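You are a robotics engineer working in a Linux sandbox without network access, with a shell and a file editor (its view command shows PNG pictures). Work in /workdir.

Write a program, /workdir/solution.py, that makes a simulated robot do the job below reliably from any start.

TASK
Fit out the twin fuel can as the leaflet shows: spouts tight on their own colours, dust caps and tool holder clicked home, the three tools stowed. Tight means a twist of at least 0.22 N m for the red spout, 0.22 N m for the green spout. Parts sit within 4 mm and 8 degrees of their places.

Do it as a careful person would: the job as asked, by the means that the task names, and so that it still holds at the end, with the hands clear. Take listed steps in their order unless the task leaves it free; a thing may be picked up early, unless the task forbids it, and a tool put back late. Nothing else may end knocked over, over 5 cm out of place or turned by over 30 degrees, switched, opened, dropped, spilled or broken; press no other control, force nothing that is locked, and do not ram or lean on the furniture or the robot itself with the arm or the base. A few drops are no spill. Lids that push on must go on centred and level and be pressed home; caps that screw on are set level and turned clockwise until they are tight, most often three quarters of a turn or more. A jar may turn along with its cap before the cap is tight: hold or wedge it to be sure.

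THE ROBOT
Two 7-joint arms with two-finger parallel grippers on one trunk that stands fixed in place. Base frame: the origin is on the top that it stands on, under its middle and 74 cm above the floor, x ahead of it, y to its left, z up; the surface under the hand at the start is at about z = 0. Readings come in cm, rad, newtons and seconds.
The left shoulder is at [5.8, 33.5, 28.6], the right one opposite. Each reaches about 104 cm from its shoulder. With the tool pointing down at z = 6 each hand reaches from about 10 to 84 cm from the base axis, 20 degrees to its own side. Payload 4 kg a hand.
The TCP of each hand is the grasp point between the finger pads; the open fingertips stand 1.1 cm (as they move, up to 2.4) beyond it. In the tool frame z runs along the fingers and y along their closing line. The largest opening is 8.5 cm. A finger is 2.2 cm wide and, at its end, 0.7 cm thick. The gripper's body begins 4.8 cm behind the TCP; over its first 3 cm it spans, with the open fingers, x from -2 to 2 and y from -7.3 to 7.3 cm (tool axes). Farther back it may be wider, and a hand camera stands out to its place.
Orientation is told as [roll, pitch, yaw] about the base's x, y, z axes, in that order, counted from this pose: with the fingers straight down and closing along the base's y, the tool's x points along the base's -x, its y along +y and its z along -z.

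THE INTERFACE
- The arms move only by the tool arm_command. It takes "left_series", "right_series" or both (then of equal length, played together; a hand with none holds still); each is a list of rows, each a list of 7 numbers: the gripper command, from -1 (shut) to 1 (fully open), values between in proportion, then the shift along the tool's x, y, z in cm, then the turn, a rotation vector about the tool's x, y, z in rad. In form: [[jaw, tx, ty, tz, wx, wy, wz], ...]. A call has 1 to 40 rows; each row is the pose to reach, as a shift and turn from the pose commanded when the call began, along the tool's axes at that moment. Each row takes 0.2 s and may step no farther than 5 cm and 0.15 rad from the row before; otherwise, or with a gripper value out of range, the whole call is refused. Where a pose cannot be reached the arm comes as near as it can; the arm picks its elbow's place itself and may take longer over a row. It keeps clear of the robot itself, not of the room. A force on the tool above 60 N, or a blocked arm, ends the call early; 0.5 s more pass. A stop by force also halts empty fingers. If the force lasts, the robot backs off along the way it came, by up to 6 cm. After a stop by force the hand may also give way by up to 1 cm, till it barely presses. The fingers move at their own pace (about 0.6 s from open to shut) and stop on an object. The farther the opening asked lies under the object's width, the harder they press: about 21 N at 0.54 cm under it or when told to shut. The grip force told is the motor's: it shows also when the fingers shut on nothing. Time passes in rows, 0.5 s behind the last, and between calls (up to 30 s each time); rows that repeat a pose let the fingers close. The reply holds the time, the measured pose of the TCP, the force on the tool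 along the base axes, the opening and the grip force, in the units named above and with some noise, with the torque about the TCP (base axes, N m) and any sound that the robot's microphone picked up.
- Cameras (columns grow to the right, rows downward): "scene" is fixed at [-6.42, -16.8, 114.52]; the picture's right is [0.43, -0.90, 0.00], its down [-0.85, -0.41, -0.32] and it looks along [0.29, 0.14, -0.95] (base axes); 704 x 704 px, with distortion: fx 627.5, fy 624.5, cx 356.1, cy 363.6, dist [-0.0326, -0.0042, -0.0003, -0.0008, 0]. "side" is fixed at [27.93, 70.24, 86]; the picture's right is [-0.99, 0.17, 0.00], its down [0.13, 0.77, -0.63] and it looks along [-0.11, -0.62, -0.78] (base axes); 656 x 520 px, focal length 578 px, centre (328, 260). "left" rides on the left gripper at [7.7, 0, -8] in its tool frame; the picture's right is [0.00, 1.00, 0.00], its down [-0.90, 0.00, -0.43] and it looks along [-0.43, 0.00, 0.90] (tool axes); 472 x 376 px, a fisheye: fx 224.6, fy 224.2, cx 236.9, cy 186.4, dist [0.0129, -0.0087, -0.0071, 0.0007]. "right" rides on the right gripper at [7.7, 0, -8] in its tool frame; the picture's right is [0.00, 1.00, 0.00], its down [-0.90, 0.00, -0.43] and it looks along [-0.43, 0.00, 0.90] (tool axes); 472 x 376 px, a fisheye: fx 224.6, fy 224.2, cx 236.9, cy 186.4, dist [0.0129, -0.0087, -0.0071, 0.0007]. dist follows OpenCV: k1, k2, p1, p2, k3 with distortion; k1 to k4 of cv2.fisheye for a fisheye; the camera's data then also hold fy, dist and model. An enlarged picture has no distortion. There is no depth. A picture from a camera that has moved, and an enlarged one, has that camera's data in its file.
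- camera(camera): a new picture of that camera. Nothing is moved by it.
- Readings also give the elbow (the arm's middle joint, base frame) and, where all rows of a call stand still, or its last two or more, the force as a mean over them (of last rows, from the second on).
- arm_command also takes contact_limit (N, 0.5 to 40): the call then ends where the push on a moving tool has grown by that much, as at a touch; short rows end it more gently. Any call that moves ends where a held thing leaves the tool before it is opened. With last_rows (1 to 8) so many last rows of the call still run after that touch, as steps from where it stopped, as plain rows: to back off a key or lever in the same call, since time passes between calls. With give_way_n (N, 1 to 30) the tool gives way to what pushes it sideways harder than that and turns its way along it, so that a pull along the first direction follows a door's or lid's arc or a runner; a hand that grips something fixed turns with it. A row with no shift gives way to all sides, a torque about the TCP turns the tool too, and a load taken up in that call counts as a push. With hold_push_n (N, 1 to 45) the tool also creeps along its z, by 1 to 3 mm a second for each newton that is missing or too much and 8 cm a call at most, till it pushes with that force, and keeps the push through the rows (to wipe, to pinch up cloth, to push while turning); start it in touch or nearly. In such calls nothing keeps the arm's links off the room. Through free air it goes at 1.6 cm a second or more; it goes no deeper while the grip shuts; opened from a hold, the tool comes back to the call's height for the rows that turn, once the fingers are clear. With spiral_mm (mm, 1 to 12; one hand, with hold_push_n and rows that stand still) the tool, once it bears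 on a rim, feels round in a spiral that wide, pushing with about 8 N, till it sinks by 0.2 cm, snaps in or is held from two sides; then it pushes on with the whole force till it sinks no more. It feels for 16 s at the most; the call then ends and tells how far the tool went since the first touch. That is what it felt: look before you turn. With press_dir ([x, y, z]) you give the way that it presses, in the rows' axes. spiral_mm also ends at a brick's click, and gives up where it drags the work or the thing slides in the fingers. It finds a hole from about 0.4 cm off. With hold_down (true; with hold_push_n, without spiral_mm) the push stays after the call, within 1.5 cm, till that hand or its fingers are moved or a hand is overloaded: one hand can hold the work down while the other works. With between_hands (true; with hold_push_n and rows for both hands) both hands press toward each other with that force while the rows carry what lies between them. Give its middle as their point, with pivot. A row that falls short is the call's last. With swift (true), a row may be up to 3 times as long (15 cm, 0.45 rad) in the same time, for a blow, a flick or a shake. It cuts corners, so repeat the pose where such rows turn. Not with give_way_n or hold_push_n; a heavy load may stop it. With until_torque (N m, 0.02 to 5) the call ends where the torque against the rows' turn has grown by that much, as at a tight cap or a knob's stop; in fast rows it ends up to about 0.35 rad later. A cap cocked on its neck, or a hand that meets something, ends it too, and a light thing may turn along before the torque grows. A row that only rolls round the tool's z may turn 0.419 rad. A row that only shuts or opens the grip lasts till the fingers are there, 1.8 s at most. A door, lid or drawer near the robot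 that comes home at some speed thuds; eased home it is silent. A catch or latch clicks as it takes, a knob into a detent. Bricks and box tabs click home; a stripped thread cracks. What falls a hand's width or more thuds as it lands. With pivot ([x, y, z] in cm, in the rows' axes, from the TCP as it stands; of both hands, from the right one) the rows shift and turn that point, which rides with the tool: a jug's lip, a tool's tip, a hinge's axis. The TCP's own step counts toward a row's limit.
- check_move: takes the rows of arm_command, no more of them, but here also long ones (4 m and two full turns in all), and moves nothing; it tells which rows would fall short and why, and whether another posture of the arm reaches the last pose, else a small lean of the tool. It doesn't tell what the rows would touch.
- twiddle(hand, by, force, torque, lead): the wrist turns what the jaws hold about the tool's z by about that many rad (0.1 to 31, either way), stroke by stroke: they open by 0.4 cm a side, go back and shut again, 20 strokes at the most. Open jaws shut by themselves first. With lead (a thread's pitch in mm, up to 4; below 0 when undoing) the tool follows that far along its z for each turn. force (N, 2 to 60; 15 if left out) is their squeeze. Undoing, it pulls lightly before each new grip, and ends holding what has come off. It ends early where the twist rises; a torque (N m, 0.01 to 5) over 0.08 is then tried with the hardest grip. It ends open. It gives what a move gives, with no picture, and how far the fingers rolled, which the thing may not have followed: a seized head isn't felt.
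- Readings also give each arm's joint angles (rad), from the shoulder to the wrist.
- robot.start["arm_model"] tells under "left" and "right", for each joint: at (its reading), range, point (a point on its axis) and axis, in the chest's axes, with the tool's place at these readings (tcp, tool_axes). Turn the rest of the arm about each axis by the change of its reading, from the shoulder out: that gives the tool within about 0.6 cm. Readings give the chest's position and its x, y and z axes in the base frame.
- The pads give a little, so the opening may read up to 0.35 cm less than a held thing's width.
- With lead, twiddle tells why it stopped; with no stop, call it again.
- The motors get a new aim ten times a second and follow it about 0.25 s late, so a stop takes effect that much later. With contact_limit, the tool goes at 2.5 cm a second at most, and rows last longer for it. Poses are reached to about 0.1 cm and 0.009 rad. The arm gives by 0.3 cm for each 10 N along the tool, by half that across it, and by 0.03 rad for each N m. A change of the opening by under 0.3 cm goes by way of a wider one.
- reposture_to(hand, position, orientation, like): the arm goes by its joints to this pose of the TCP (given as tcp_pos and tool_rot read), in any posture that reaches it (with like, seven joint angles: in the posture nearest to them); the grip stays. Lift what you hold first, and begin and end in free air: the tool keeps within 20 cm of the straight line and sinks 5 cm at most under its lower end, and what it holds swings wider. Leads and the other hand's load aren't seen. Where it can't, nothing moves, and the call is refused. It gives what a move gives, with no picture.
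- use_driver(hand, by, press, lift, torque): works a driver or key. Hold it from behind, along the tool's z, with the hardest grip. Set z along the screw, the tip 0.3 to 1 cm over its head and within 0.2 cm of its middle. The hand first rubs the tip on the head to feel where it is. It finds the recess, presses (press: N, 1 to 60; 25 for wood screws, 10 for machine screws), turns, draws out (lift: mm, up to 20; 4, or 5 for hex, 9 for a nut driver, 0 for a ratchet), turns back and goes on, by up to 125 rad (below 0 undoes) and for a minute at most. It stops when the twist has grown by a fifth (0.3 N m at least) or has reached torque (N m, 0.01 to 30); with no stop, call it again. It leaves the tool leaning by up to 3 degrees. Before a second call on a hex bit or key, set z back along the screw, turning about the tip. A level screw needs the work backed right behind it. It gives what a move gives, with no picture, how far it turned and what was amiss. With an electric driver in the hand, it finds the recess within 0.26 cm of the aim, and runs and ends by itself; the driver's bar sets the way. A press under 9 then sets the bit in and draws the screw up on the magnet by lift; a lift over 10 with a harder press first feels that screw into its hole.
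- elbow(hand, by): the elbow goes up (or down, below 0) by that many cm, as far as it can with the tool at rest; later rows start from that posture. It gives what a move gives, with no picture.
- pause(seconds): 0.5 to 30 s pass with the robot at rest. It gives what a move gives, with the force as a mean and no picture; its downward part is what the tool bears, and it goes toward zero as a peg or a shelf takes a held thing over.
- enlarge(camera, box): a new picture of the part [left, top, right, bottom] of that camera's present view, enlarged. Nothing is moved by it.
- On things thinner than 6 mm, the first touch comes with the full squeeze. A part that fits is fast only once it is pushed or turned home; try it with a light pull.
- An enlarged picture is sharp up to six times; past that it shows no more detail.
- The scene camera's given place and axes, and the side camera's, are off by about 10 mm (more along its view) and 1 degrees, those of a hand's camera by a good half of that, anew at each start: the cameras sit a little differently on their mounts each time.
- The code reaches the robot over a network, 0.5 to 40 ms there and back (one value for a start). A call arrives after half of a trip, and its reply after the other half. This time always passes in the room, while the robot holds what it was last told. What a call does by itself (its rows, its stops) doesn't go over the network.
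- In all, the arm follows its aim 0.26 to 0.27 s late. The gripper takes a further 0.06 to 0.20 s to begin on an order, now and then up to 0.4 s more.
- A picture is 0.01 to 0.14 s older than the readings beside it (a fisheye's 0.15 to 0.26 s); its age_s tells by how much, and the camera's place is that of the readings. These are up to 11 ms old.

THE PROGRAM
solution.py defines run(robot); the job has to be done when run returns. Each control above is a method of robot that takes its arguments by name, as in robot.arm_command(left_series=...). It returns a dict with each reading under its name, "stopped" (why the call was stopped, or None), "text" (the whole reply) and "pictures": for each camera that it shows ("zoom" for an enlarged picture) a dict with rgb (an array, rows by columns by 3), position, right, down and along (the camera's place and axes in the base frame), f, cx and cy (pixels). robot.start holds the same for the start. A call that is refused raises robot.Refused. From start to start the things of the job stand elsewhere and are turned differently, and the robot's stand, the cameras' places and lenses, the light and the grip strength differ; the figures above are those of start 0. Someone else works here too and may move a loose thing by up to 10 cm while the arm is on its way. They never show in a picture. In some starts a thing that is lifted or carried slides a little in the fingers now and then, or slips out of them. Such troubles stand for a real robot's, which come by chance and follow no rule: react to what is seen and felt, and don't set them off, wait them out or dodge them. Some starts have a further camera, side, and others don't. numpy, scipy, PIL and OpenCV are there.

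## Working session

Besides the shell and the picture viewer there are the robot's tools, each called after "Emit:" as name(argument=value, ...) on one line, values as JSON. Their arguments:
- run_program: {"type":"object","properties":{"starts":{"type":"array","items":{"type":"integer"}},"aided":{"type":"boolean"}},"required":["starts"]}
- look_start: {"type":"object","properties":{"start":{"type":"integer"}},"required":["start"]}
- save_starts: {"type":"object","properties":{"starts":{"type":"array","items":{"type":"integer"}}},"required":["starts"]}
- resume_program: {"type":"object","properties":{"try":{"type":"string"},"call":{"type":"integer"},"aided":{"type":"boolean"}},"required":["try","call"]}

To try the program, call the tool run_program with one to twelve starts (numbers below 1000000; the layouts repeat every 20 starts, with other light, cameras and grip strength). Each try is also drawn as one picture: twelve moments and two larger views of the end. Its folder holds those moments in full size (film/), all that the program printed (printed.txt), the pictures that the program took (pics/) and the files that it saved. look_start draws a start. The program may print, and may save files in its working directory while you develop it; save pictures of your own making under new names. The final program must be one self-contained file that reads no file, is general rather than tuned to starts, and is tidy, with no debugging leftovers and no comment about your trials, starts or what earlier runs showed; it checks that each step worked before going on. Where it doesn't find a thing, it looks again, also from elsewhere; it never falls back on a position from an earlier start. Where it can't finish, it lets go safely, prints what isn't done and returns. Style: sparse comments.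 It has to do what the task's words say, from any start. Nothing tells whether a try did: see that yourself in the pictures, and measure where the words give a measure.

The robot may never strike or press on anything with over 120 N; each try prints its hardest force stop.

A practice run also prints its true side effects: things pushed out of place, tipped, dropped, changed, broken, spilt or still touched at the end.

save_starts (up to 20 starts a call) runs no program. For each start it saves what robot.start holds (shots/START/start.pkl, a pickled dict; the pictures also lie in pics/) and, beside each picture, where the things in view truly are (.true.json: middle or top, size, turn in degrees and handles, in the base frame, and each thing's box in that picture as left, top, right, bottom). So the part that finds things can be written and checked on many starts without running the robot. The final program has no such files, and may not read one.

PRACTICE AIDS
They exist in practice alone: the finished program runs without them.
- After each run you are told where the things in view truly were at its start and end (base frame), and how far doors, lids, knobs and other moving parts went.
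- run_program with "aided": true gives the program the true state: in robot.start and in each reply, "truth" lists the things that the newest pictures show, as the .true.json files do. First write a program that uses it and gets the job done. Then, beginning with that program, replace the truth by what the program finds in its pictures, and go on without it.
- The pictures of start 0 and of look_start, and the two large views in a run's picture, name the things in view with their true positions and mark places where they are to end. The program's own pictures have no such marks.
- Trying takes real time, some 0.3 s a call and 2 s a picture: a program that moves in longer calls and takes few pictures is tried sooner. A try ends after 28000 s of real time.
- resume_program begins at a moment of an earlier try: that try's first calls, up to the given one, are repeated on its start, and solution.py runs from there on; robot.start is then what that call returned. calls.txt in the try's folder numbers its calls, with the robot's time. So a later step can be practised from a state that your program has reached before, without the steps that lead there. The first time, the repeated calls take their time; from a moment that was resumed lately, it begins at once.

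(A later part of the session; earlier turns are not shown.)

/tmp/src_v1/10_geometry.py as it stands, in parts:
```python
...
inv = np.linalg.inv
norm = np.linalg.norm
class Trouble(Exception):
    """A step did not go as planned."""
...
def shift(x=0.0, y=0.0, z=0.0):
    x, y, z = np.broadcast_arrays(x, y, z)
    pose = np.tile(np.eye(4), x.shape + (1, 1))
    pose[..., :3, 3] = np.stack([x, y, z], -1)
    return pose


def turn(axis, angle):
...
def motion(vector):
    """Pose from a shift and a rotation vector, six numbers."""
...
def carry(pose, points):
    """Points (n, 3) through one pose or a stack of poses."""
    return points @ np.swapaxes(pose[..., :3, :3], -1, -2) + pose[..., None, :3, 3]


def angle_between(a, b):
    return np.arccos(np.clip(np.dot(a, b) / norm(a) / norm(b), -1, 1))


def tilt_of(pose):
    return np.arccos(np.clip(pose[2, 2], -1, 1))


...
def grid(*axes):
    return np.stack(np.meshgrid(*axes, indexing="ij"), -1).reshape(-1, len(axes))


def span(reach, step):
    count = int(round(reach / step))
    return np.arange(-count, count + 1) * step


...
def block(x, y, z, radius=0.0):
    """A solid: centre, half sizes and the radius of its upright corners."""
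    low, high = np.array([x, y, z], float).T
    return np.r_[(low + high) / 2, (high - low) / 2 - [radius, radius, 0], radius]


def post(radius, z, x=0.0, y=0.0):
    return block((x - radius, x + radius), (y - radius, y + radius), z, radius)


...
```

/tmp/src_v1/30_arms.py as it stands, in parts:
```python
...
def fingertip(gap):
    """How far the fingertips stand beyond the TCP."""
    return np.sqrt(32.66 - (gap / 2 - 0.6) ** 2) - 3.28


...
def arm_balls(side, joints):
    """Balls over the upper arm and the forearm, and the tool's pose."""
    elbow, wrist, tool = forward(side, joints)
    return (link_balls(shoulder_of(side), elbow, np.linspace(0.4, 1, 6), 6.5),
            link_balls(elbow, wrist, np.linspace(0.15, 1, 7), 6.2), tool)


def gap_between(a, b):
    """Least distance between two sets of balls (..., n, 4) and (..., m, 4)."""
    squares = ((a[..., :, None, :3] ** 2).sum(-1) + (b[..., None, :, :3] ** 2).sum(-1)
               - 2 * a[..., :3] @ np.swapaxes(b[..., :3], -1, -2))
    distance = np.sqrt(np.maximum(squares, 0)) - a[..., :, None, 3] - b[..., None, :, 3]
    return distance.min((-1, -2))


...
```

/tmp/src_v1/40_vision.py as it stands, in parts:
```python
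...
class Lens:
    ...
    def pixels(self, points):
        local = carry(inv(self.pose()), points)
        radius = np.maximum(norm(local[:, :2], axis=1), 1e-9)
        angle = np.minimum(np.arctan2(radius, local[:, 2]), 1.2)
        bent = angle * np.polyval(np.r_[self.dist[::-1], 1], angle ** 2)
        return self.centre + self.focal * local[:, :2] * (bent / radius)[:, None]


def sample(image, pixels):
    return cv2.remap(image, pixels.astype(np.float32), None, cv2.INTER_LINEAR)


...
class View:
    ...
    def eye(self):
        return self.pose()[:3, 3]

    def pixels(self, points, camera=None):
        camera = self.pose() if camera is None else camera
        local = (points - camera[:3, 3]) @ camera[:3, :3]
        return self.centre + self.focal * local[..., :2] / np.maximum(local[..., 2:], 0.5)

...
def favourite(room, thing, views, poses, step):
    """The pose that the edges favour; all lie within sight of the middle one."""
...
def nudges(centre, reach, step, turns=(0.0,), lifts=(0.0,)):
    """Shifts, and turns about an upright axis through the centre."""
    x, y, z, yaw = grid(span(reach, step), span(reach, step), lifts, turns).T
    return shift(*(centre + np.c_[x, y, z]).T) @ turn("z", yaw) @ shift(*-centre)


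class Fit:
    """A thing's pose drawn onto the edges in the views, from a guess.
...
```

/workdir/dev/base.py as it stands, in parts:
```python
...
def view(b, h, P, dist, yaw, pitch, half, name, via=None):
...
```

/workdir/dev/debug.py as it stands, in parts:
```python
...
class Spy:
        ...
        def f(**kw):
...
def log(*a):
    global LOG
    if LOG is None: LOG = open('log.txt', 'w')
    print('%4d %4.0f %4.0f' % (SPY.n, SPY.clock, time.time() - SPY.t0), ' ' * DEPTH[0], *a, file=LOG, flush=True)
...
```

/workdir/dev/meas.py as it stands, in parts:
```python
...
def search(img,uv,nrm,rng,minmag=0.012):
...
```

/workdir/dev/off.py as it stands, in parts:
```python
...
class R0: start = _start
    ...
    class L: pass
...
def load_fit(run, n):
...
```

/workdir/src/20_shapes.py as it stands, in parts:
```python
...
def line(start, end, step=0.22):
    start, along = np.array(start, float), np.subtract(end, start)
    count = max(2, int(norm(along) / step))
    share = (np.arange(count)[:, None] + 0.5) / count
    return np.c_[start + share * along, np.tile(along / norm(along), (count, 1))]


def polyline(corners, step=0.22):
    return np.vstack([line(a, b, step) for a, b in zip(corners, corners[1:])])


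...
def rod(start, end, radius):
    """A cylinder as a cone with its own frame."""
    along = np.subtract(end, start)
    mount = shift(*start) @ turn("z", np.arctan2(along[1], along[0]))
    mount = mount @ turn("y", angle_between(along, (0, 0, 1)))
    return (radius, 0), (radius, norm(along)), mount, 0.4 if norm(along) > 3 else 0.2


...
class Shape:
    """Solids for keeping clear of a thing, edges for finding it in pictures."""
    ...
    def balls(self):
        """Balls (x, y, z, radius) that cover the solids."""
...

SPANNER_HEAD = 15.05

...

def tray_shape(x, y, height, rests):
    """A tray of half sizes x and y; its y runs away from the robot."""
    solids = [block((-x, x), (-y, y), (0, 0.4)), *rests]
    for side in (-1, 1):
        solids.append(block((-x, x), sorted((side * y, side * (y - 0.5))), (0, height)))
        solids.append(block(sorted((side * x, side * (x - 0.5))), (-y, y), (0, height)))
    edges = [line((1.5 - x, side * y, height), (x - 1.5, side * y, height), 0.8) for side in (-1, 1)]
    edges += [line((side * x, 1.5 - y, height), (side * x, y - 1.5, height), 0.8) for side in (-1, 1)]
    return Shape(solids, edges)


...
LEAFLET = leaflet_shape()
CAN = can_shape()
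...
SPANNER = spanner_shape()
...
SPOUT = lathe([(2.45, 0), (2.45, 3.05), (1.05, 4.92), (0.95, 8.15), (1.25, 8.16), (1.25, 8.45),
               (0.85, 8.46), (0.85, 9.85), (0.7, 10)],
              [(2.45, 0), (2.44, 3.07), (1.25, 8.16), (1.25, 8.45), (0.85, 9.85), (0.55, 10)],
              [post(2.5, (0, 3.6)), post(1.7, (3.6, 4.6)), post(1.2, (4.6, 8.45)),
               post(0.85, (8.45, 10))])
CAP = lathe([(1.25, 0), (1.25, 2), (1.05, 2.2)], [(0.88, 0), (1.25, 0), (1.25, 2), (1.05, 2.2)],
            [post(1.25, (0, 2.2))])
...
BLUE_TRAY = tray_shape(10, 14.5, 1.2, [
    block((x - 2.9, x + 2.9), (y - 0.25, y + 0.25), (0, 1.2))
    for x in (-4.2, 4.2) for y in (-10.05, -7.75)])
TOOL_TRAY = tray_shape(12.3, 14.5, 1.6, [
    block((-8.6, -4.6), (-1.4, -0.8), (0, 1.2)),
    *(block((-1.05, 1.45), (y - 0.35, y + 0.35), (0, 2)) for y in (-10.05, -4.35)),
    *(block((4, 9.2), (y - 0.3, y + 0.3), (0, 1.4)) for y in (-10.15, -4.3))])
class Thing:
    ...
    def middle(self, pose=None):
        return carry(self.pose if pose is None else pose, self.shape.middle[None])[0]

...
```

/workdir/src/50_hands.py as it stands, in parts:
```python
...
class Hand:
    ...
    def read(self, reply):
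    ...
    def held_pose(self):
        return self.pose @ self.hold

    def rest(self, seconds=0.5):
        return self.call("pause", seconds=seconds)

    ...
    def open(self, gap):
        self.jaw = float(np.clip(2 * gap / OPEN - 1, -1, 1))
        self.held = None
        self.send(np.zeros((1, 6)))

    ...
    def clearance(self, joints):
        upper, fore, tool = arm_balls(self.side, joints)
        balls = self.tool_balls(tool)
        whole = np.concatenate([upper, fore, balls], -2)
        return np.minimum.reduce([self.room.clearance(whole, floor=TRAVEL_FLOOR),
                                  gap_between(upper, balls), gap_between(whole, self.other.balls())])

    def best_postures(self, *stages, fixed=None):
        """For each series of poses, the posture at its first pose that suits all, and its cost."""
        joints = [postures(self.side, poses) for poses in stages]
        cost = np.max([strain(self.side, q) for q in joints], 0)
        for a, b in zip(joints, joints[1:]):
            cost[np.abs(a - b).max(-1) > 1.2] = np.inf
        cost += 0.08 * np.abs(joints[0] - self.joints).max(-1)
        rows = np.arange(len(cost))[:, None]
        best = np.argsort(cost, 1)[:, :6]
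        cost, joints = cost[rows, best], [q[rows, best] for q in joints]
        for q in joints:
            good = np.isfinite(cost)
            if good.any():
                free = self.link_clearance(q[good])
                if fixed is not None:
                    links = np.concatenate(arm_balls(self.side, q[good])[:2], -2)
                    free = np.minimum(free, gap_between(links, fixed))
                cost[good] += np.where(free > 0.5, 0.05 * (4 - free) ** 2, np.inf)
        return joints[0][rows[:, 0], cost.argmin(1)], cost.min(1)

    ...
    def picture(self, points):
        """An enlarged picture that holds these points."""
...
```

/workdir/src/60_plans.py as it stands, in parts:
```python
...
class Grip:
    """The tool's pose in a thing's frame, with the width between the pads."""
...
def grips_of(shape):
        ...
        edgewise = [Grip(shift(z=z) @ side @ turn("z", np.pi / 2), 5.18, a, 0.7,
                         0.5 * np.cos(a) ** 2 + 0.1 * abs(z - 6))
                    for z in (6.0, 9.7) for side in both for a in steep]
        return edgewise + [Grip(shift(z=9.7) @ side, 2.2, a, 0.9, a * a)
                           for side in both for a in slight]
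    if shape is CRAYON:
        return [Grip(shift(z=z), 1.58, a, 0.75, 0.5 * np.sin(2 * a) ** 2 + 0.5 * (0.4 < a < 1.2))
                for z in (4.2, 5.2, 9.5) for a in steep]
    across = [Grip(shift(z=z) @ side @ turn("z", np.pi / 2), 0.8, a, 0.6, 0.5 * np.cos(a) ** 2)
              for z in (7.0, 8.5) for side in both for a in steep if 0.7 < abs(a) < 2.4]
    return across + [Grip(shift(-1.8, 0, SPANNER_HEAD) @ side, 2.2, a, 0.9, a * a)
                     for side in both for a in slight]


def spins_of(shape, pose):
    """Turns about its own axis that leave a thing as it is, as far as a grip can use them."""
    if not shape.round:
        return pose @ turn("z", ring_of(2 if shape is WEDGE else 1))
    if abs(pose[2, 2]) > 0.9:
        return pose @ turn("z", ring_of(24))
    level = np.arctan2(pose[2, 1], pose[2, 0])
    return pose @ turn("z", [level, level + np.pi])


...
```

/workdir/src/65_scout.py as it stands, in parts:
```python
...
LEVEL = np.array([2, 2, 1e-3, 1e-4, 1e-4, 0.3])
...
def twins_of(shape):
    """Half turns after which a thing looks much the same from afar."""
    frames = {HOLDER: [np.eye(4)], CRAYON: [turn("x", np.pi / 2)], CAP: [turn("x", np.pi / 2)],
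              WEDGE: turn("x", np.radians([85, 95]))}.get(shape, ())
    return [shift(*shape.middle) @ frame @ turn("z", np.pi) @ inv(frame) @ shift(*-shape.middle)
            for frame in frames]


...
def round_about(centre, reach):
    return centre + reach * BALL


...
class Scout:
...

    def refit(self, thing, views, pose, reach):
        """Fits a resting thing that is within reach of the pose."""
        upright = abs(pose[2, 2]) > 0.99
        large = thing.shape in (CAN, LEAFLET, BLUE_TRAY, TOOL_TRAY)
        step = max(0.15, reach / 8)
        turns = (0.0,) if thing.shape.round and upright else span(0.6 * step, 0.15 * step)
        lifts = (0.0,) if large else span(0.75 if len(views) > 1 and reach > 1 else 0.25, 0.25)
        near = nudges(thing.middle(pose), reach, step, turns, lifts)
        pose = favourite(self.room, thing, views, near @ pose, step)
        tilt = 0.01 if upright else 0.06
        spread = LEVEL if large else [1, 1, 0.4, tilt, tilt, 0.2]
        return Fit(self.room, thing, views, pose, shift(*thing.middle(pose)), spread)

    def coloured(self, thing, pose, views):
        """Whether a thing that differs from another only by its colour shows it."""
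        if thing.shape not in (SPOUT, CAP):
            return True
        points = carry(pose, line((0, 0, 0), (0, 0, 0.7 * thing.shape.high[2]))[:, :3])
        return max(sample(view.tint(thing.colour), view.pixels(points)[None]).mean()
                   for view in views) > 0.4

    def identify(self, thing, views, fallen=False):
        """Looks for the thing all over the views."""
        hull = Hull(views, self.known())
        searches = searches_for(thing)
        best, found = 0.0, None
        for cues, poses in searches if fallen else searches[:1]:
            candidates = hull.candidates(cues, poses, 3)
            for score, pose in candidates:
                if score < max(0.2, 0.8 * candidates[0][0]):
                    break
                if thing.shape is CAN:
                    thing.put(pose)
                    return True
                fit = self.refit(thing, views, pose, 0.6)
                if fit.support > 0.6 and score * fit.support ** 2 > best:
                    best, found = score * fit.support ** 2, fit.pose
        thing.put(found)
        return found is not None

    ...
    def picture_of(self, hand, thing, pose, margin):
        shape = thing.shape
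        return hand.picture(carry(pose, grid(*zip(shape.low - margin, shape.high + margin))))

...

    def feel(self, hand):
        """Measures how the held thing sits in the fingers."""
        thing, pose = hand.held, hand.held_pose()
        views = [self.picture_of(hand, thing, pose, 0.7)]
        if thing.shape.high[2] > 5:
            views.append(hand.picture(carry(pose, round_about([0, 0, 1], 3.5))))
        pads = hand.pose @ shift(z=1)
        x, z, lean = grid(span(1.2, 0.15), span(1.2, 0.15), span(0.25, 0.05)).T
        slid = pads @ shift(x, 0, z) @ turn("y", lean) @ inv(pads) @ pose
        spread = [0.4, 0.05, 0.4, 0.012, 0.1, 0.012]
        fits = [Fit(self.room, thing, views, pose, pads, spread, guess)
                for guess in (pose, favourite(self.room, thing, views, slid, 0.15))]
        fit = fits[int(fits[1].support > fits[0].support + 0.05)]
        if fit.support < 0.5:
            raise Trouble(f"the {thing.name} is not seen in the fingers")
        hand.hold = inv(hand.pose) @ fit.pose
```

```bash
cd /workdir && rm -rf /tmp/src_v2 && cp -r src /tmp/src_v2 && python - <<'E'
import re
def sub(path, old, new, count=1):
    s = open(path).read(); assert s.count(old) >= 1, (path, old[:60]); open(path, 'w').write(s.replace(old, new, count))
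def between(path, start, end, new):
    s = open(path).read(); i = s.index(start); j = s.index(end, i); open(path, 'w').write(s[:i] + new + s[j:])

between('src/20_shapes.py', 'SPANNER_HEAD = 15.05', 'def tray_shape', '''SPANNER_HEAD = 15.03


def spanner_shape():
    blade = np.array([(0.305, 0.05, 0), (0.375, 0.185, 1.34), (0.345, 0.305, 2.08)])
    edges = [polyline(list(blade * (x, y, 1)), 0.12) for x in (-1, 1) for y in (-1, 1)]
    edges.append(line((-0.3, 0, 0), (0.3, 0, 0), 0.08))
    for radius, ends in ((1.08, (-3.385, -1.0)), (0.92, (2.38, 0.7))):
        hexagon = [(radius * np.sin(a), SPANNER_HEAD + radius * np.cos(a))
                   for a in np.arange(7) * np.pi / 3]
        edges += [polyline([(x, *corner) for corner in hexagon], 0.25) for x in ends]
        edges += [line((ends[0], *corner), (ends[1], *corner), 0.3) for corner in hexagon[1:]]

    def body(points):
        x, y, z = np.moveaxis(points, -1, 0)
        socket = np.interp(x, (-3.385, -1.0, -0.9, 0.6, 0.7, 2.38),
                           (1.06, 1.06, 0.83, 0.83, 0.9, 0.9), left=0, right=0)
        head = np.maximum(np.abs(y) / 0.866, 0.577 * np.abs(y) + np.abs(z - SPANNER_HEAD)) < socket
        shaft = (np.hypot(x, y) < 0.36) & (z > 2.08) & (z < SPANNER_HEAD)
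        width, depth = (np.interp(z, blade[:, 2], half, left=0, right=0) for half in blade.T[:2])
        return head | shaft | (np.abs(x) < width - 0.015) & (np.abs(y) < depth - 0.015)

    return Shape([post(0.4, (0, 14)), block((-3.4, 2.4), (-1.1, 1.1), (14, 16.1))],
                 edges, [rod((0, 0, 2.08), (0, 0, 14.2), 0.38)], body)


''')

sub('src/50_hands.py', '''gap_between(upper, balls), gap_between(whole, self.other.balls())])''',
    '''gap_between(upper, balls),
                                  gap_between(whole, self.other.balls()) - 2])''')
sub('src/50_hands.py', 'def best_postures(self, *stages, fixed=None):', 'def best_postures(self, *stages):')
sub('src/50_hands.py', '''                if fixed is not None:
                    links = np.concatenate(arm_balls(self.side, q[good])[:2], -2)
                    free = np.minimum(free, gap_between(links, fixed))
''', '')

between('src/60_plans.py', '    across = [Grip(shift(z=z)', 'def spins_of', '''    across = [Grip(shift(z=z) @ side @ turn("z", np.pi / 2), 0.8, a, depth,
                   0.5 * np.cos(a) ** 2 + 0.15 * (11.5 - z) + 6 * (0.8 - depth))
              for z, depth in ((7.5, 0.8), (9.5, 0.8), (11.5, 0.8), (9.5, 0.5), (11.5, 0.5))
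              for side in both for a in steep if 0.9 < abs(a) < 2.2]
    return across + [Grip(shift(-1.8, 0, SPANNER_HEAD) @ side, 2.2, a, 0.9, a * a)
                     for side in both for a in slight]


''')

p = 'src/65_scout.py'
sub(p, '''    """Half turns after which a thing looks much the same from afar."""
''', '''    """Half turns after which a thing looks much the same from afar."""
    if shape is SPANNER:
        return [turn("z", np.pi)]
''')
between(p, '    def refit(self', '    def identify', '''    def refit(self, thing, views, pose, reach):
        """Fits a resting thing that is within reach of the pose."""
        centre, upright = thing.middle(pose), abs(pose[2, 2]) > 0.99
        rays = [view.eye() - centre for view in views]
        stereo = max(angle_between(ray, rays[0]) for ray in rays) > 0.35
        standing = thing.shape.round and upright
        step = max(0.15, reach / 8)
        if thing.shape in (CAN, LEAFLET, BLUE_TRAY, TOOL_TRAY):
            lifts, spread = (0.0,), LEVEL
        elif stereo or standing:
            tilt = 0.01 if upright else 0.06
            lifts, spread = span(0.75 if stereo and reach > 1 else 0.25, 0.25), [1, 1, 0.4, tilt, tilt, 0.2]
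        else:
            lifts, spread = (0.0,), [1, 1, 0.01, 0.001, 0.001, 0.2]
        turns = (0.0,) if standing else span(0.6 * step, 0.15 * step)
        pose = favourite(self.room, thing, views, nudges(centre, reach, step, turns, lifts) @ pose, step)
        return Fit(self.room, thing, views, pose, shift(*thing.middle(pose)), spread)

    def coloured(self, thing, pose, views):
        """Whether a thing that differs from another only by its colour shows it."""
        if thing.shape not in (SPOUT, CAP):
            return True
        points = carry(pose, line((0, 0, 0), (0, 0, 0.7 * thing.shape.high[2]))[:, :3])
        red, green, _ = np.vstack([sample(view.image, view.pixels(points)[None])[0] for view in views]).T
        return (np.percentile(red / (green + 1), 70) > 1.3) == (thing.colour == "red")

''')
s = open(p).read(); s = s[:s.index('    def feel(self, hand):')] + '''    def feel(self, hand, helper=None):
        """Measures how the held thing sits in the fingers; the helper's camera looks on."""
        thing = hand.held
        fit = self.held_fit(hand, self.held_views(hand, helper), hand.held_pose())
        if fit.support < 0.62:
            pads = hand.pads()
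            size = norm(carry(hand.held_pose(), thing.shape.corners) - pads[:3, 3], axis=1).max()
            wide = [hand.picture(round_about(pads[:3, 3], size))]
            swung = pads @ turn("y", span(1.6, 0.4)) @ inv(pads) @ hand.held_pose()
            best = max((self.held_fit(hand, wide, pose) for pose in swung), key=lambda each: each.support)
            if best.support > fit.support + 0.1:
                hand.hold = inv(hand.pose) @ best.pose
                fit = self.held_fit(hand, self.held_views(hand, helper), best.pose)
        if fit.support < 0.5:
            raise Trouble(f"the {thing.name} is not seen in the fingers")
        hand.hold = inv(hand.pose) @ fit.pose

    def held_views(self, hand, helper):
        thing, pose = hand.held, hand.held_pose()
        views = [self.picture_of(each, thing, pose, 0.7) for each in (hand, helper) if each]
        if thing.shape.high[2] > 5:
            views.append(hand.picture(carry(pose, round_about([0, 0, 1], 3.5))))
        return views

    def held_fit(self, hand, views, pose):
        """Fits the held thing, which may have slid or swung between the pads."""
        thing, pads = hand.held, hand.pads()
        x, z, lean = grid(span(1.2, 0.15), span(1.2, 0.15), span(0.25, 0.05)).T
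        slides = pads @ shift(x, 0, z) @ turn("y", lean) @ inv(pads)
        roll = 0.05 if thing.shape is SPANNER else 0.012
        guesses = [pose, favourite(self.room, thing, views, slides @ pose, 0.15)]
        if thing.shape is SPANNER:
            rolls = pads @ motion(grid([0], [0], [0], *[span(0.15, 0.025)] * 3)) @ inv(pads)
            guesses.append(favourite(self.room, thing, views, rolls @ pose, 0.15))
        fits = [Fit(self.room, thing, views, pose, pads, [0.4, 0.05, 0.4, roll, 0.1, roll], guess)
                for guess in guesses]
        return max(fits, key=lambda fit: fit.support + 0.05 * (fit is fits[0]))
'''
open(p, 'w').write(s)
sub('src/50_hands.py', '''    def rest(self, seconds=0.5):''', '''    def pads(self):
        return self.pose @ shift(z=fingertip(self.gap) - 0.9)

    def rest(self, seconds=0.5):''')
E
export OMP_NUM_THREADS=1 OPENBLAS_NUM_THREADS=1; cat > /tmp/a.py <<'E'
exec(open('/workdir/dev/off.py').read())
import re
for s in map(int,sys.argv[1:]):
    run=f'030_start{s}'; L=open(f'runs/{run}/log.txt').read().split('\n'); k=0
    for i,l in enumerate(L):
        if ' feel ' in l and 'spanner v' in L[i-1] and k<5:
            k+=1
            n=int(re.search(r'fit(\d+)',L[i-2])[1]); d=load_fit(run,n); th=d['thing']; t=d['truth'][0]
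            class H: held=th; pads=lambda: d['a'][0]@shift(z=0.5)
            t0=time.time(); f=d['job'].scout.held_fit(H,d['views'],d['pose'])
            print(s,n,'start err',th.middle(d['pose'])-t['centre'],'sup %.2f'%f.support,th.middle(f.pose)-t['centre'],'tilt %.1f/%s'%(np.degrees(tilt_of(f.pose)),t['tilt']),'yaw %.0f/%s'%(np.degrees(np.arctan2(f.pose[1,0],f.pose[0,0])),t['yaw']),'%.1fs'%(time.time()-t0))
E
python /tmp/a.py 61 63 73
```

```text
61 219 start err [-0.1  -0.04  0.4 ] sup 0.94 [ 0.09  0.01 -0.05] tilt 95.5/90 yaw -89/-90.0 1.0s
61 221 start err [-0.01 -0.28  0.21] sup 0.92 [-0.04  0.15  0.1 ] tilt 42.4/43 yaw -180/180.0 1.0s
61 223 start err [-0.06  0.09  0.05] sup 0.86 [0.07 0.07 0.1 ] tilt 42.6/43 yaw 180/180.0 1.1s
61 225 start err [ 0.24  0.07 -0.25] sup 0.82 [ 0.13  0.09 -0.03] tilt 0.7/1 yaw 12/12.0 1.2s
61 228 start err [ 0.72  0.12 -0.49] sup 0.81 [ 0.12  0.03 -0.02] tilt 2.4/3 yaw 13/13.0 1.1s
63 232 start err [ 0.04 -0.03 -0.1 ] sup 0.89 [ 0.03 -0.01  0.02] tilt 90.5/90 yaw -88/-88.0 1.0s
63 234 start err [ 0.03 -0.06 -0.04] sup 0.88 [0.03 0.02 0.03] tilt 87.5/87 yaw 2/2.0 1.1s
63 236 start err [ 0.46 -0.08 -0.55] sup 0.75 [0.09 0.13 0.1 ] tilt 88.7/88 yaw 1/2.0 1.2s
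63 238 start err [ 0.78  0.21 -0.05] sup 0.71 [ 0.31 -0.79  0.07] tilt 9.0/6 yaw 114/113.0 1.2s
63 241 start err [ 0.92 -0.57 -0.1 ] sup 0.62 [ 0.13 -1.35 -0.01] tilt 8.7/8 yaw 114/113.0 1.1s
73 223 start err [-0.15 -0.07  1.  ] sup 0.30 [ 0.09 -0.01  2.03] tilt 110.0/138 yaw -83/-91.0 1.0s
73 238 start err [0.18 0.1  0.44] sup 0.85 [ 0.06  0.   -0.04] tilt 89.7/90 yaw -140/-140.0 1.1s
73 240 start err [-0.03  0.09 -0.09] sup 0.89 [-0.    0.07 -0.14] tilt 43.4/43 yaw 177/175.0 1.3s
```

```bash
cd /workdir && wc -l src/*.py dev/*.py && cat src/70_job.py
```

```text
   129 src/10_geometry.py
   275 src/20_shapes.py
   163 src/30_arms.py
   356 src/40_vision.py
   235 src/50_hands.py
   147 src/60_plans.py
   289 src/65_scout.py
   566 src/70_job.py
    85 dev/base.py
     5 dev/build.py
   133 dev/debug.py
    10 dev/e1.py
    14 dev/e2.py
    15 dev/e3.py
    18 dev/e4.py
    37 dev/feas.py
    12 dev/feas2.py
     9 dev/feas3.py
    17 dev/ik.py
     5 dev/lib.py
    87 dev/meas.py
    77 dev/mock.py
     9 dev/mont.py
    42 dev/off.py
    63 dev/phys.py
    30 dev/rec.py
     6 dev/recs.py
    14 dev/scan.py
    24 dev/shapefit.py
    19 dev/t1.py
    14 dev/t2.py
     7 dev/t3.py
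    13 dev/t4.py
    28 dev/t5.py
    10 dev/t6.py
    30 dev/t7.py
     9 dev/t7s.py
    10 dev/t8.py
    18 dev/t9.py
    12 dev/truth.py
    31 dev/vis.py
    25 dev/world.py
  3098 total
# ---------------------------------------------------------------- the job

LIFT = 12.0
LOOK_HEIGHT = 4.5
SCREW_PUSH = 8
TWIST_AIM, TWIST_ENOUGH = 0.42, 0.31
TIGHTENING = 0.42
CAN_LEEWAY = 4.2


class Step:
    """A part, its seat on the can, and how far above the seat the two first meet."""

    def __init__(self, thing, seat, entry):
        self.thing, self.seat, self.entry = thing, seat, entry
        self.attempts = 0
        self.brought = self.fast = False


class Job:
    def __init__(self, robot):
        self.room = room = Room()
        self.hands = Hand(robot, room, "left", 1), Hand(robot, room, "right", -1)
        self.hands[0].other, self.hands[1].other = self.hands[::-1]
        self.scout = Scout(room, *self.hands)
        self.unseen = room.add("unseen things", UNSEEN, None, np.eye(4))
        self.wall, self.leaflet = room.add("wall", WALL), room.add("leaflet", LEAFLET)
        self.can = room.add("can", CAN)
        self.can_home = None
        self.trays = [room.add("blue tray", BLUE_TRAY, "blue"), room.add("tool tray", TOOL_TRAY, "beige")]
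        self.steps = []
        for name, shape, colour, height, entry in (
                ("sealing ring", RING, "black", 16.75, 2.45),
                ("strainer", STRAINER, "white", 16.38, 2.85),
                ("spout", SPOUT, None, 17.4, 2.6),
                ("dust cap", CAP, None, 25.85, 1.55)):
            for side, x in NECK_X.items():
                thing = room.add(f"{name} of the {side} side", shape, colour or side)
                self.steps.append(Step(thing, shift(x, 0, height), entry))
        for name, shape, colour, seat, entry in (
                ("tool holder", HOLDER, "black", shift(), 6.7),
                ("wedge", WEDGE, "orange", shift(0, 0, 3.0), 6.8),
                ("crayon", CRAYON, "blue", shift(4.5, 0, 3.05), 6.75),
                ("spanner", SPANNER, "black", shift(-4.5, 0, 0.65), 9.15)):
            self.steps.append(Step(room.add(name, shape, colour), HOLDER_SEAT @ seat, entry))

    def run(self):
        try:
            self.persist(self.survey)
            for step in self.steps:
                self.persist(self.install, step)
        except Trouble as trouble:
            print("Giving up:", trouble)
        for hand in self.hands:
            try:
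                self.withdraw(hand)
                if hand.held:
                    self.set_down(hand, next(step for step in self.steps if step.thing is hand.held))
                hand.park()
            except Trouble as trouble:
                print(f"The {hand.name} hand is not clear:", trouble)
        missing = [step.thing.name for step in self.steps if step.thing.seat is None]
        print("Not fitted: " + ", ".join(missing) if missing else "The can is fitted out.")

    def persist(self, action, *arguments, tries=8):
        for remaining in reversed(range(tries)):
            try:
                for hand in self.hands:
                    self.withdraw(hand)
                return action(*arguments)
            except Trouble as trouble:
                if not remaining:
                    raise
                print("Trying again:", trouble)

    def withdraw(self, hand):
        """Straight up from among the things; empty fingers open first."""
        if not hand.held and hand.gap < 0.5:
            hand.open(3.0)
        lifts = np.arange(0, 16.0)
        free = self.room.clearance(hand.tool_balls(shift(z=lifts) @ hand.pose), floor=TRAVEL_FLOOR)
        height = lifts[np.argmax(np.minimum(free, 1.0))]
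        if height:
            hand.rise(height)

    def survey(self):
        scout, views = self.scout, []
        for stations in (STATIONS, MORE_STATIONS):
            views += scout.wide_views(stations)
            if scout.identify(self.can, views):
                break
        else:
            raise Trouble("the can is nowhere to be seen")
        for hand in self.hands:
            scout.calibrate(hand, self.can, views)
        self.can_home = self.can.middle()
        scout.find_furniture(self.wall, self.leaflet, views)
        things = self.trays + sorted((step.thing for step in self.steps),
                                     key=lambda thing: -np.prod(thing.shape.high - thing.shape.low))
        for thing in things:
            thing.put(None)
        missing = [thing for thing in things if not scout.identify(thing, views)]
        if missing:
            views += scout.wide_views(MORE_STATIONS)
            for thing in missing:
                scout.identify(thing, views)
        self.unseen.put(None)

    def install(self, step):
        """Takes the step up from wherever its part now is."""
        thing = step.thing
        step.attempts += 1
        if self.can.pose is None:
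            self.scout.seek(self.can)
            self.can_home = self.can.middle()
            self.unseen.put(None)
        hand = next((hand for hand in self.hands if hand.held), None)
        if hand and step.attempts % 4 == 0:
            self.set_down(hand, step)
            hand = None
        if not hand:
            self.locate(step)
        if hand or not self.mounted(step):
            hand = self.place(hand or self.fetch(step), step)
        if thing.shape is SPOUT and not step.fast:
            self.run_down(step)
            hand = self.tighten(step)
        if hand and not self.glance(hand, step):
            self.locate(step)
            if not self.sits(step, 0.5, 0.15):
                step.fast = False
                raise Trouble(f"the {thing.name} does not sit in its place")
        thing.seat = inv(self.can.pose) @ thing.pose
        self.can.riders.append(thing)

    # Looking

    def lose_can(self):
        self.can.put(None)
        self.unseen.put(shift(z=7))
        raise Trouble("the can is not where it was")

    def locate(self, step):
        """Makes sure of where the part is; one that was brought to its seat is looked for there."""
        thing = step.thing
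        if step.brought:
            thing.put(None)
            if not self.scout.inspect(self.can):
                self.lose_can()
            thing.put(shift(z=0.3) @ self.can.pose @ step.seat)
        doubtful = step.attempts > 1 or step.brought or thing.shape in (HOLDER, WEDGE, CRAYON)
        if thing.pose is None or doubtful and not self.scout.inspect(thing):
            step.brought = step.fast = False
            self.scout.seek(thing)

    def seat_near(self, step, pose):
        """The part's seat, turned as much like the pose as its shape allows."""
        seat = self.can.pose @ step.seat
        if step.thing.shape.round:
            return aligned(pose, seat)
        frames = spins_of(step.thing.shape, seat)
        return frames[(frames[:, :3, 0] @ pose[:3, 0]).argmax()]

    def sits(self, step, distance, angle, height=0.0):
        thing = step.thing
        seat = self.seat_near(step, thing.pose)
        off = thing.middle() - thing.middle(seat)
        off[2] -= np.clip(off[2], 0, height)
        return norm(off) < distance and norm(vector_of(inv(seat) @ thing.pose)[3:]) < angle

    def mounted(self, step):
        """Whether the part is on its seat as well as bringing it there again would make it."""
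        if step.thing.shape is SPOUT:
            return self.sits(step, 0.7, 0.15, 1.0)
        return self.sits(step, 0.5, 0.15) and (step.fast or step.thing.shape not in (CAP, HOLDER))

    def can_views(self, hand, step):
        mouth = carry(self.can.pose @ step.seat, np.array([[0, 0, step.entry - 0.7]]))[0]
        return [hand.picture(round_about(mouth, 4.5)), self.can_view(hand)]

    def can_view(self, hand):
        return hand.picture(carry(self.can.pose, grid([-14, 14], [-11, 7], [16])))

    def glance(self, hand, step):
        """Whether the hand that has just let go sees the part in its place."""
        thing = step.thing
        views = [self.scout.picture_of(hand, thing, thing.pose, 1.5), self.can_view(hand)]
        self.scout.confirm(self.can, views, 0.6)
        seat = self.seat_near(step, thing.pose)
        fit = Fit(self.room, thing, views, seat, shift(*thing.middle(seat)), np.repeat([0.25, 0.05], 3))
        thing.put(fit.pose)
        return fit.support > 0.65 and self.sits(step, 0.33, 0.11)

    # Planning

    def present_grip(self, hand):
        grip = Grip(np.eye(4), hand.width, 0.0, 0.0)
        grip.pose = inv(hand.hold)
        return grip

    def ways_in(self, hand, step, grips, slacks=(0.3,)):
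        """How the hand can bring the part to within a slack of its seat with each of the grips."""
        frames = compose(shift(z=slacks), spins_of(step.thing.shape, self.can.pose @ step.seat))
        return reaches(hand, step.thing, frames, grips, (0.9,), step.entry + LOOK_HEIGHT)

    def reachable(self, step):
        grips = [COLLAR_GRIP] if step.thing.shape is SPOUT else grips_of(step.thing.shape)
        return any(any(self.ways_in(hand, step, grips)) for hand in self.hands)

    def picks(self, thing, height, grips=None, swings=(0.0,)):
        """Hands, grips and reaches with which the thing can be picked up, the best first."""
        grips, frames = grips or grips_of(thing.shape), spins_of(thing.shape, thing.pose)
        picks = [(hand, grip, reach) for hand in self.hands for grip, reach in
                 zip(grips, reaches(hand, thing, frames, grips, (2.0, 1.1), height, swings)) if reach]
        return sorted(picks, key=lambda pick: pick[1].cost + pick[2].cost)

    def handover(self, giver, step, given, ways):
        """The cheapest grip with which the other hand can take the part, and their meeting."""
        options = [(grip.cost + way.cost + 2 * grip.lean ** 2, grip) for grip, way in ways.items() if way]
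        for _, grip in sorted(options, key=lambda option: option[0])[:8]:
            takes = passable(step.thing.shape, given, grip)
            met = len(takes) and meeting(giver, giver.other, given.pose, takes)
            if met:
                return grip, met
        return None

    def landing(self, hand, thing, grip, rests):
        """How the hand can set the thing down on a free spot, in the first of the rests that works."""
        spots = grid(np.arange(18, 56, 4.0), np.arange(-40, 46, 4.0), [0.0], [0.0])
        size = norm(thing.shape.high - thing.shape.low) / 2
        free = self.room.clearance(spots[:, None], [thing], size + 4, -np.inf) - size
        spots = spots[np.argsort(norm(spots[:, :2] - (38, 0), axis=1) / 10 - free)[:6], :3]
        for rest, slack in itertools.product(rests, (0.3, 0.8)):
            frames = compose(shift(*spots.T) @ shift(z=slack), turn("z", ring_of(12)),
                             spins_of(thing.shape, rest)[:2])
            reach, = reaches(hand, thing, frames, [grip], (1.1,), LIFT)
            if reach:
                return reach
        return None

    def choose(self, step):
        """The best pick: straight to the seat, else by the other hand, else by way of the table."""
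        thing = step.thing
        grips, picks = grips_of(thing.shape), self.picks(thing, LIFT)
        ways = {hand: dict(zip(grips, self.ways_in(hand, step, grips))) for hand in self.hands}
        direct = {(hand, grip, reach): grip.cost + reach.cost + ways[hand][grip].cost
                  for hand, grip, reach in picks if ways[hand][grip]}
        if min(direct.values(), default=np.inf) > 3.5:
            for hand, grip, reach in picks[:20]:
                if self.handover(hand, step, grip, ways[hand.other]):
                    return hand, grip, reach
        if direct:
            return min(direct, key=direct.get)
        for rest in rests_of(thing.shape):
            for hand, grip, reach in picks[:20]:
                if self.landing(hand, thing, grip, [rest]):
                    return hand, grip, reach
        raise Trouble(f"no hand can bring the {thing.name} to its place")

    # Picking up and setting down

    def fetch(self, step):
        thing = step.thing
        if not step.brought and not self.reachable(step):
            self.make_room(step)
        hand, grip, reach = self.choose(step)
        self.grasp(hand, thing, grip, reach)
        if step.brought and self.resists(hand):
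            step.fast = thing.shape in (CAP, HOLDER)
            self.let_go(hand)
            raise Trouble(f"the {thing.name} does not come out of its seat")
        step.brought = step.fast = False
        hand.rise(reach.height)
        hand.rest()
        self.scout.feel(hand)
        return hand

    def resists(self, hand):
        """Whether the held thing stays put under a light pull."""
        hand.rest()
        return bool(hand.move(shift(z=0.8) @ hand.pose, 0.08, contact_limit=3.5))

    def grasp(self, hand, thing, grip, reach):
        scout = self.scout
        planned, hold = thing.pose, inv(reach.pose) @ thing.pose
        hand.other.park()
        hand.open(reach.opening)
        hand.travel(reach.joints)
        views = []
        for height in (reach.height, 3.5):
            hand.glide(shift(z=height) @ thing.pose @ inv(hold))
            hand.rest()
            views.append(scout.picture_of(hand, thing, thing.pose, 1.5))
            if not (scout.confirm(thing, views[-1:], 1.2) and scout.confirm(thing, views, 0.15)):
                thing.put(None)
                raise Trouble(f"the {thing.name} is not where it was")
            if norm(thing.middle() - thing.middle(planned)) > 0.8:
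                raise Trouble(f"the {thing.name} has moved")
        goal = thing.pose @ inv(hold)
        hand.settle(shift(z=3.5) @ goal, within=0.08)
        if hand.move(goal, 0.4, contact_limit=6) and hand.pose[2, 3] > goal[2, 3] + 0.2:
            raise Trouble(f"the fingers touched on the way to the {thing.name}")
        hand.settle(goal)
        self.take(hand, thing, grip, thing.pose)

    def take(self, hand, thing, grip, pose):
        hold = inv(hand.pose) @ pose
        hand.shut()
        if abs(hand.gap - grip.width) > 0.25 + 0.05 * grip.width:
            hand.open(grip.width + 1.1)
            raise Trouble(f"the fingers missed the {thing.name}")
        centre = hold if thing.shape.round else hold @ grip.pose
        hand.held, hand.hold, hand.width = thing, shift(y=-centre[1, 3]) @ hold, hand.gap
        thing.put(None)

    def let_go(self, hand, height=7):
        thing, pose = hand.held, hand.held_pose()
        hand.open(hand.width + 1.0)
        thing.put(pose)
        hand.rise(height)
        hand.rest()

    def set_down(self, hand, step):
        thing = hand.held
        reach = self.landing(hand, thing, self.present_grip(hand), rests_of(thing.shape))
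        if not reach:
            raise Trouble(f"there is no spot to set the {thing.name} down")
        step.brought = False
        hand.other.park()
        hand.travel(reach.joints)
        hand.glide(shift(z=1.5) @ reach.pose)
        hand.settle(shift(z=1.5) @ reach.pose, within=0.1)
        hand.move(shift(z=-1) @ reach.pose, 0.2, contact_limit=3)
        self.let_go(hand, LIFT)

    def regrip(self, hand, step):
        self.set_down(hand, step)
        return self.fetch(step)

    def pass_over(self, giver, step):
        """Gives the part to the other hand, if that can take it to its seat."""
        thing, taker = step.thing, giver.other
        grips = grips_of(thing.shape)
        ways = dict(zip(grips, self.ways_in(taker, step, grips)))
        plan = self.handover(giver, step, self.present_grip(giver), ways)
        if not plan:
            return None
        grip, (giving, taking, take) = plan
        taker.park()
        giver.travel(giving)
        taker.open(grip.width + 2)
        taker.travel(taking)
        taker.rest()
        self.scout.feel(giver)
        goal = giver.held_pose() @ take
        taker.glide(goal @ shift(z=-2.5))
        taker.settle(goal @ shift(z=-2.5), within=0.06)
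        taker.move(goal, 0.4, contact_limit=6)
        taker.settle(goal)
        self.take(taker, thing, grip, giver.held_pose())
        giver.open(giver.width + 2)
        giver.glide(giver.pose @ BACK)
        giver.park()
        taker.rest()
        self.scout.feel(taker)
        return taker

    def make_room(self, step):
        """Shifts the can a little by its handle, so that the remaining seats can be reached."""
        can, start = self.can, self.can.pose
        remaining = self.steps[self.steps.index(step):]
        offsets = np.c_[np.cos(ring_of(12)), np.sin(ring_of(12)), np.zeros(12)] * CAN_LEEWAY
        goals = shift(*(self.can_home - can.middle() + offsets).T) @ start
        free = self.room.clearance(placed(goals, CAN.balls()), [can, *can.riders], 20.0, -np.inf)
        counts = np.zeros(len(goals))
        for number in np.flatnonzero(free > 0.3):
            can.put(goals[number])
            counts[number] = self.reachable(step) and sum(map(self.reachable, remaining))
        can.put(start)
        picks = self.picks(can, 7.0)
        if not counts.any() or not picks:
            raise Trouble(f"the seat of the {step.thing.name} is out of reach")
        hand, grip, reach = picks[0]
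        self.grasp(hand, can, grip, reach)
        goal = goals[np.argmax(counts + 0.01 * free)] @ inv(hand.hold)
        try:
            hand.rise(0.8, 0.3)
            hand.glide(shift(z=0.8) @ goal, 0.4)
            hand.move(goal, 0.2, contact_limit=6)
        except Slipped:
            self.lose_can()
        finally:
            if hand.held:
                self.let_go(hand)
        if not self.scout.inspect(can):
            self.lose_can()

    # Fitting

    def place(self, hand, step):
        """Puts the held part on its seat, changing hands or grips where it has to."""
        for _ in range(4):
            way, = self.ways_in(hand, step, [self.present_grip(hand)], (0.3, 0.65))
            if way:
                break
            hand = self.pass_over(hand, step) or self.regrip(hand, step)
        else:
            raise Trouble(f"the {step.thing.name} sits badly in the fingers")
        self.bring(hand, step, way)
        try:
            if step.thing.shape in (CAP, HOLDER):
                self.click(hand, step)
            else:
                self.insert(hand, step, 1.3 if step.thing.shape is SPOUT else max(0.8, 0.2 * step.entry))
        finally:
            if hand.held and self.height_of(hand, step) < step.entry:
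                self.let_go(hand)
        return hand

    def aim(self, hand, step, height):
        """The tool's pose with the held part this far above its seat."""
        return shift(z=height) @ self.seat_near(step, hand.held_pose()) @ inv(hand.hold)

    def height_of(self, hand, step):
        return hand.held_pose()[2, 3] - step.seat[2, 3]

    def bring(self, hand, step, way):
        """Brings the held part just above its seat, measured and lined up."""
        hand.other.park()
        hand.travel(way.joints)
        step.brought, views = True, []
        for height in (step.entry + LOOK_HEIGHT, step.entry + 1.2):
            hand.glide(self.aim(hand, step, height))
            hand.rest()
            self.scout.feel(hand)
            views += self.can_views(hand, step)
            if not self.scout.confirm(self.can, views, 0.3 if views[2:] else 1.2):
                self.lose_can()
        goal = self.aim(hand, step, step.entry + 0.35)
        hand.glide(goal, 0.5)
        hand.settle(goal, hand.hold[:3, 3])

    def push(self, hand, force, steps=np.zeros((4, 6)), **options):
        return hand.send(steps, hold_push_n=force, press_dir=(-hand.pose[2, :3]).tolist(), **options)

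    def lower(self, hand, step, height, force=4):
        """Straight down till the part is this far above its seat or touches; tells how far it is."""
        hand.move(shift(z=height - self.height_of(hand, step)) @ hand.pose, 0.2, contact_limit=force)
        return self.height_of(hand, step)

    def back_out(self, hand, step, reason):
        hand.glide(shift(z=step.entry + 1 - self.height_of(hand, step)) @ hand.pose, 0.4)
        raise Trouble(f"the {step.thing.name} {reason}")

    def insert(self, hand, step, enough):
        """Lowers the part, feeling for the way in where it catches."""
        if self.lower(hand, step, -0.3) > enough:
            self.push(hand, 6, spiral_mm=3)
        if self.height_of(hand, step) > enough and self.lower(hand, step, -0.3, 6) > enough:
            self.back_out(hand, step, "catches on its way in")

    def click(self, hand, step):
        heard = hand.heard
        self.insert(hand, step, 0.9)
        for force in (12, 18):
            self.push(hand, force, np.zeros((6, 6)))
            if hand.heard > heard:
                break
        else:
            self.push(hand, 1, np.zeros((8, 6)))
            if not self.resists(hand):
                self.back_out(hand, step, "does not click home")
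        step.fast = True

    def take_spout(self, step, grips, swings=(0.0,)):
        """Grips the spout that stands on its neck."""
        picks = self.picks(step.thing, LIFT, grips, swings)
        if not picks:
            raise Trouble(f"no hand can turn the {step.thing.name}")
        hand, grip, reach = picks[0]
        self.grasp(hand, step.thing, grip, reach)
        return hand

    def run_down(self, step):
        """Screws the spout down by its collar, stroke by stroke, until it bears on the ring."""
        hand = self.take_spout(step, [COLLAR_GRIP])
        try:
            turned = 0.0
            while turned < 36:
                ahead = self.free_roll(hand, 1)
                turned += max(ahead, 1.0)
                self.push(hand, SCREW_PUSH)
                pace = 0.2 if self.height_of(hand, step) > 0.45 else 0.1
                if not self.roll(hand, ahead, pace, hold_push_n=SCREW_PUSH, until_torque=0.17):
                    self.wind_back(hand, step)
                elif self.height_of(hand, step) < 0.45:
                    return
                else:
                    self.roll(hand, -self.free_roll(hand, -1), 0.2, hold_push_n=2)
            if self.height_of(hand, step) > 0.45:
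                raise Trouble(f"the thread of the {step.thing.name} does not take")
        finally:
            if hand.held:
                self.let_go(hand)

    def twist(self, hand, axis):
        """The torque about the axis that acts on the tool, in N m."""
        lever = (hand.pose[:3, 3] - axis[:3, 3]) / 100
        return (hand.torque + np.cross(lever, hand.force)) @ axis[:3, 2]

    def tighten(self, step):
        """Takes the spout by its wide nut and turns it in small steps, measuring the twist."""
        last_resort = Grip(shift(z=8.3), 2.5, 0.0, 3.1, 20)
        hand = self.take_spout(step, [*NUT_GRIPS, last_resort], (0, -TIGHTENING / 2, -TIGHTENING))
        axis, twists = self.can.pose @ step.seat, []
        try:
            self.push(hand, SCREW_PUSH)
            for _ in range(round(TIGHTENING / 0.03)):
                poses = axis @ turn("z", [-0.015, -0.03, -0.03, -0.03]) @ inv(axis) @ hand.pose
                self.push(hand, SCREW_PUSH, [vector_of(inv(hand.pose) @ pose) for pose in poses])
                twists.append(self.twist(hand, axis))
                if twists[-1] > TWIST_AIM or sum(twist > TWIST_ENOUGH for twist in twists) > 4:
                    break
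            self.push(hand, 2)
        finally:
            if hand.held:
                self.let_go(hand, LIFT)
        if max(twists) < TWIST_AIM and sum(twist > TWIST_ENOUGH for twist in twists) < 2:
            raise Trouble(f"the {step.thing.name} does not come tight")
        step.fast = True
        return hand

    def wind_back(self, hand, step):
        """Takes a new grip on the spout, as far back as the wrist goes."""
        thing, angle = hand.held, self.free_roll(hand, -1)
        self.push(hand, 2)
        pose = shift(z=self.height_of(hand, step)) @ self.can.pose @ step.seat
        hand.open(3.6)
        thing.put(pose)
        self.roll(hand, -angle)
        goal = aligned(hand.pose, pose @ COLLAR_GRIP.pose)
        hand.glide(goal)
        hand.settle(goal, within=0.05)
        self.take(hand, thing, COLLAR_GRIP, pose)

    def free_roll(self, hand, sign):
        """How far the tool can roll about its own axis."""
        angles = sign * np.arange(0.2, 5.7, 0.2)
        balls = placed(hand.pose @ turn("z", angles), gripper_balls(3.6))
        good = self.room.clearance(balls) > 0.3
        good &= hand.side * sign * hand.joints[6] + np.abs(angles) < 2.8
        return 0.2 * np.cumprod(good).sum()

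    def roll(self, hand, angle, pace=0.4, **options):
        count = int(abs(angle) / pace) + 1
        for done in range(0, count, 36):
            shares = np.arange(1, min(count - done, 36) + 1) / count
            stopped = hand.send([[0, 0, 0, 0, 0, angle * share] for share in (*shares, shares[-1])],
                                **options)["stopped"]
            if stopped:
                return stopped
        return None


def run(robot):
    Job(robot).run()
```

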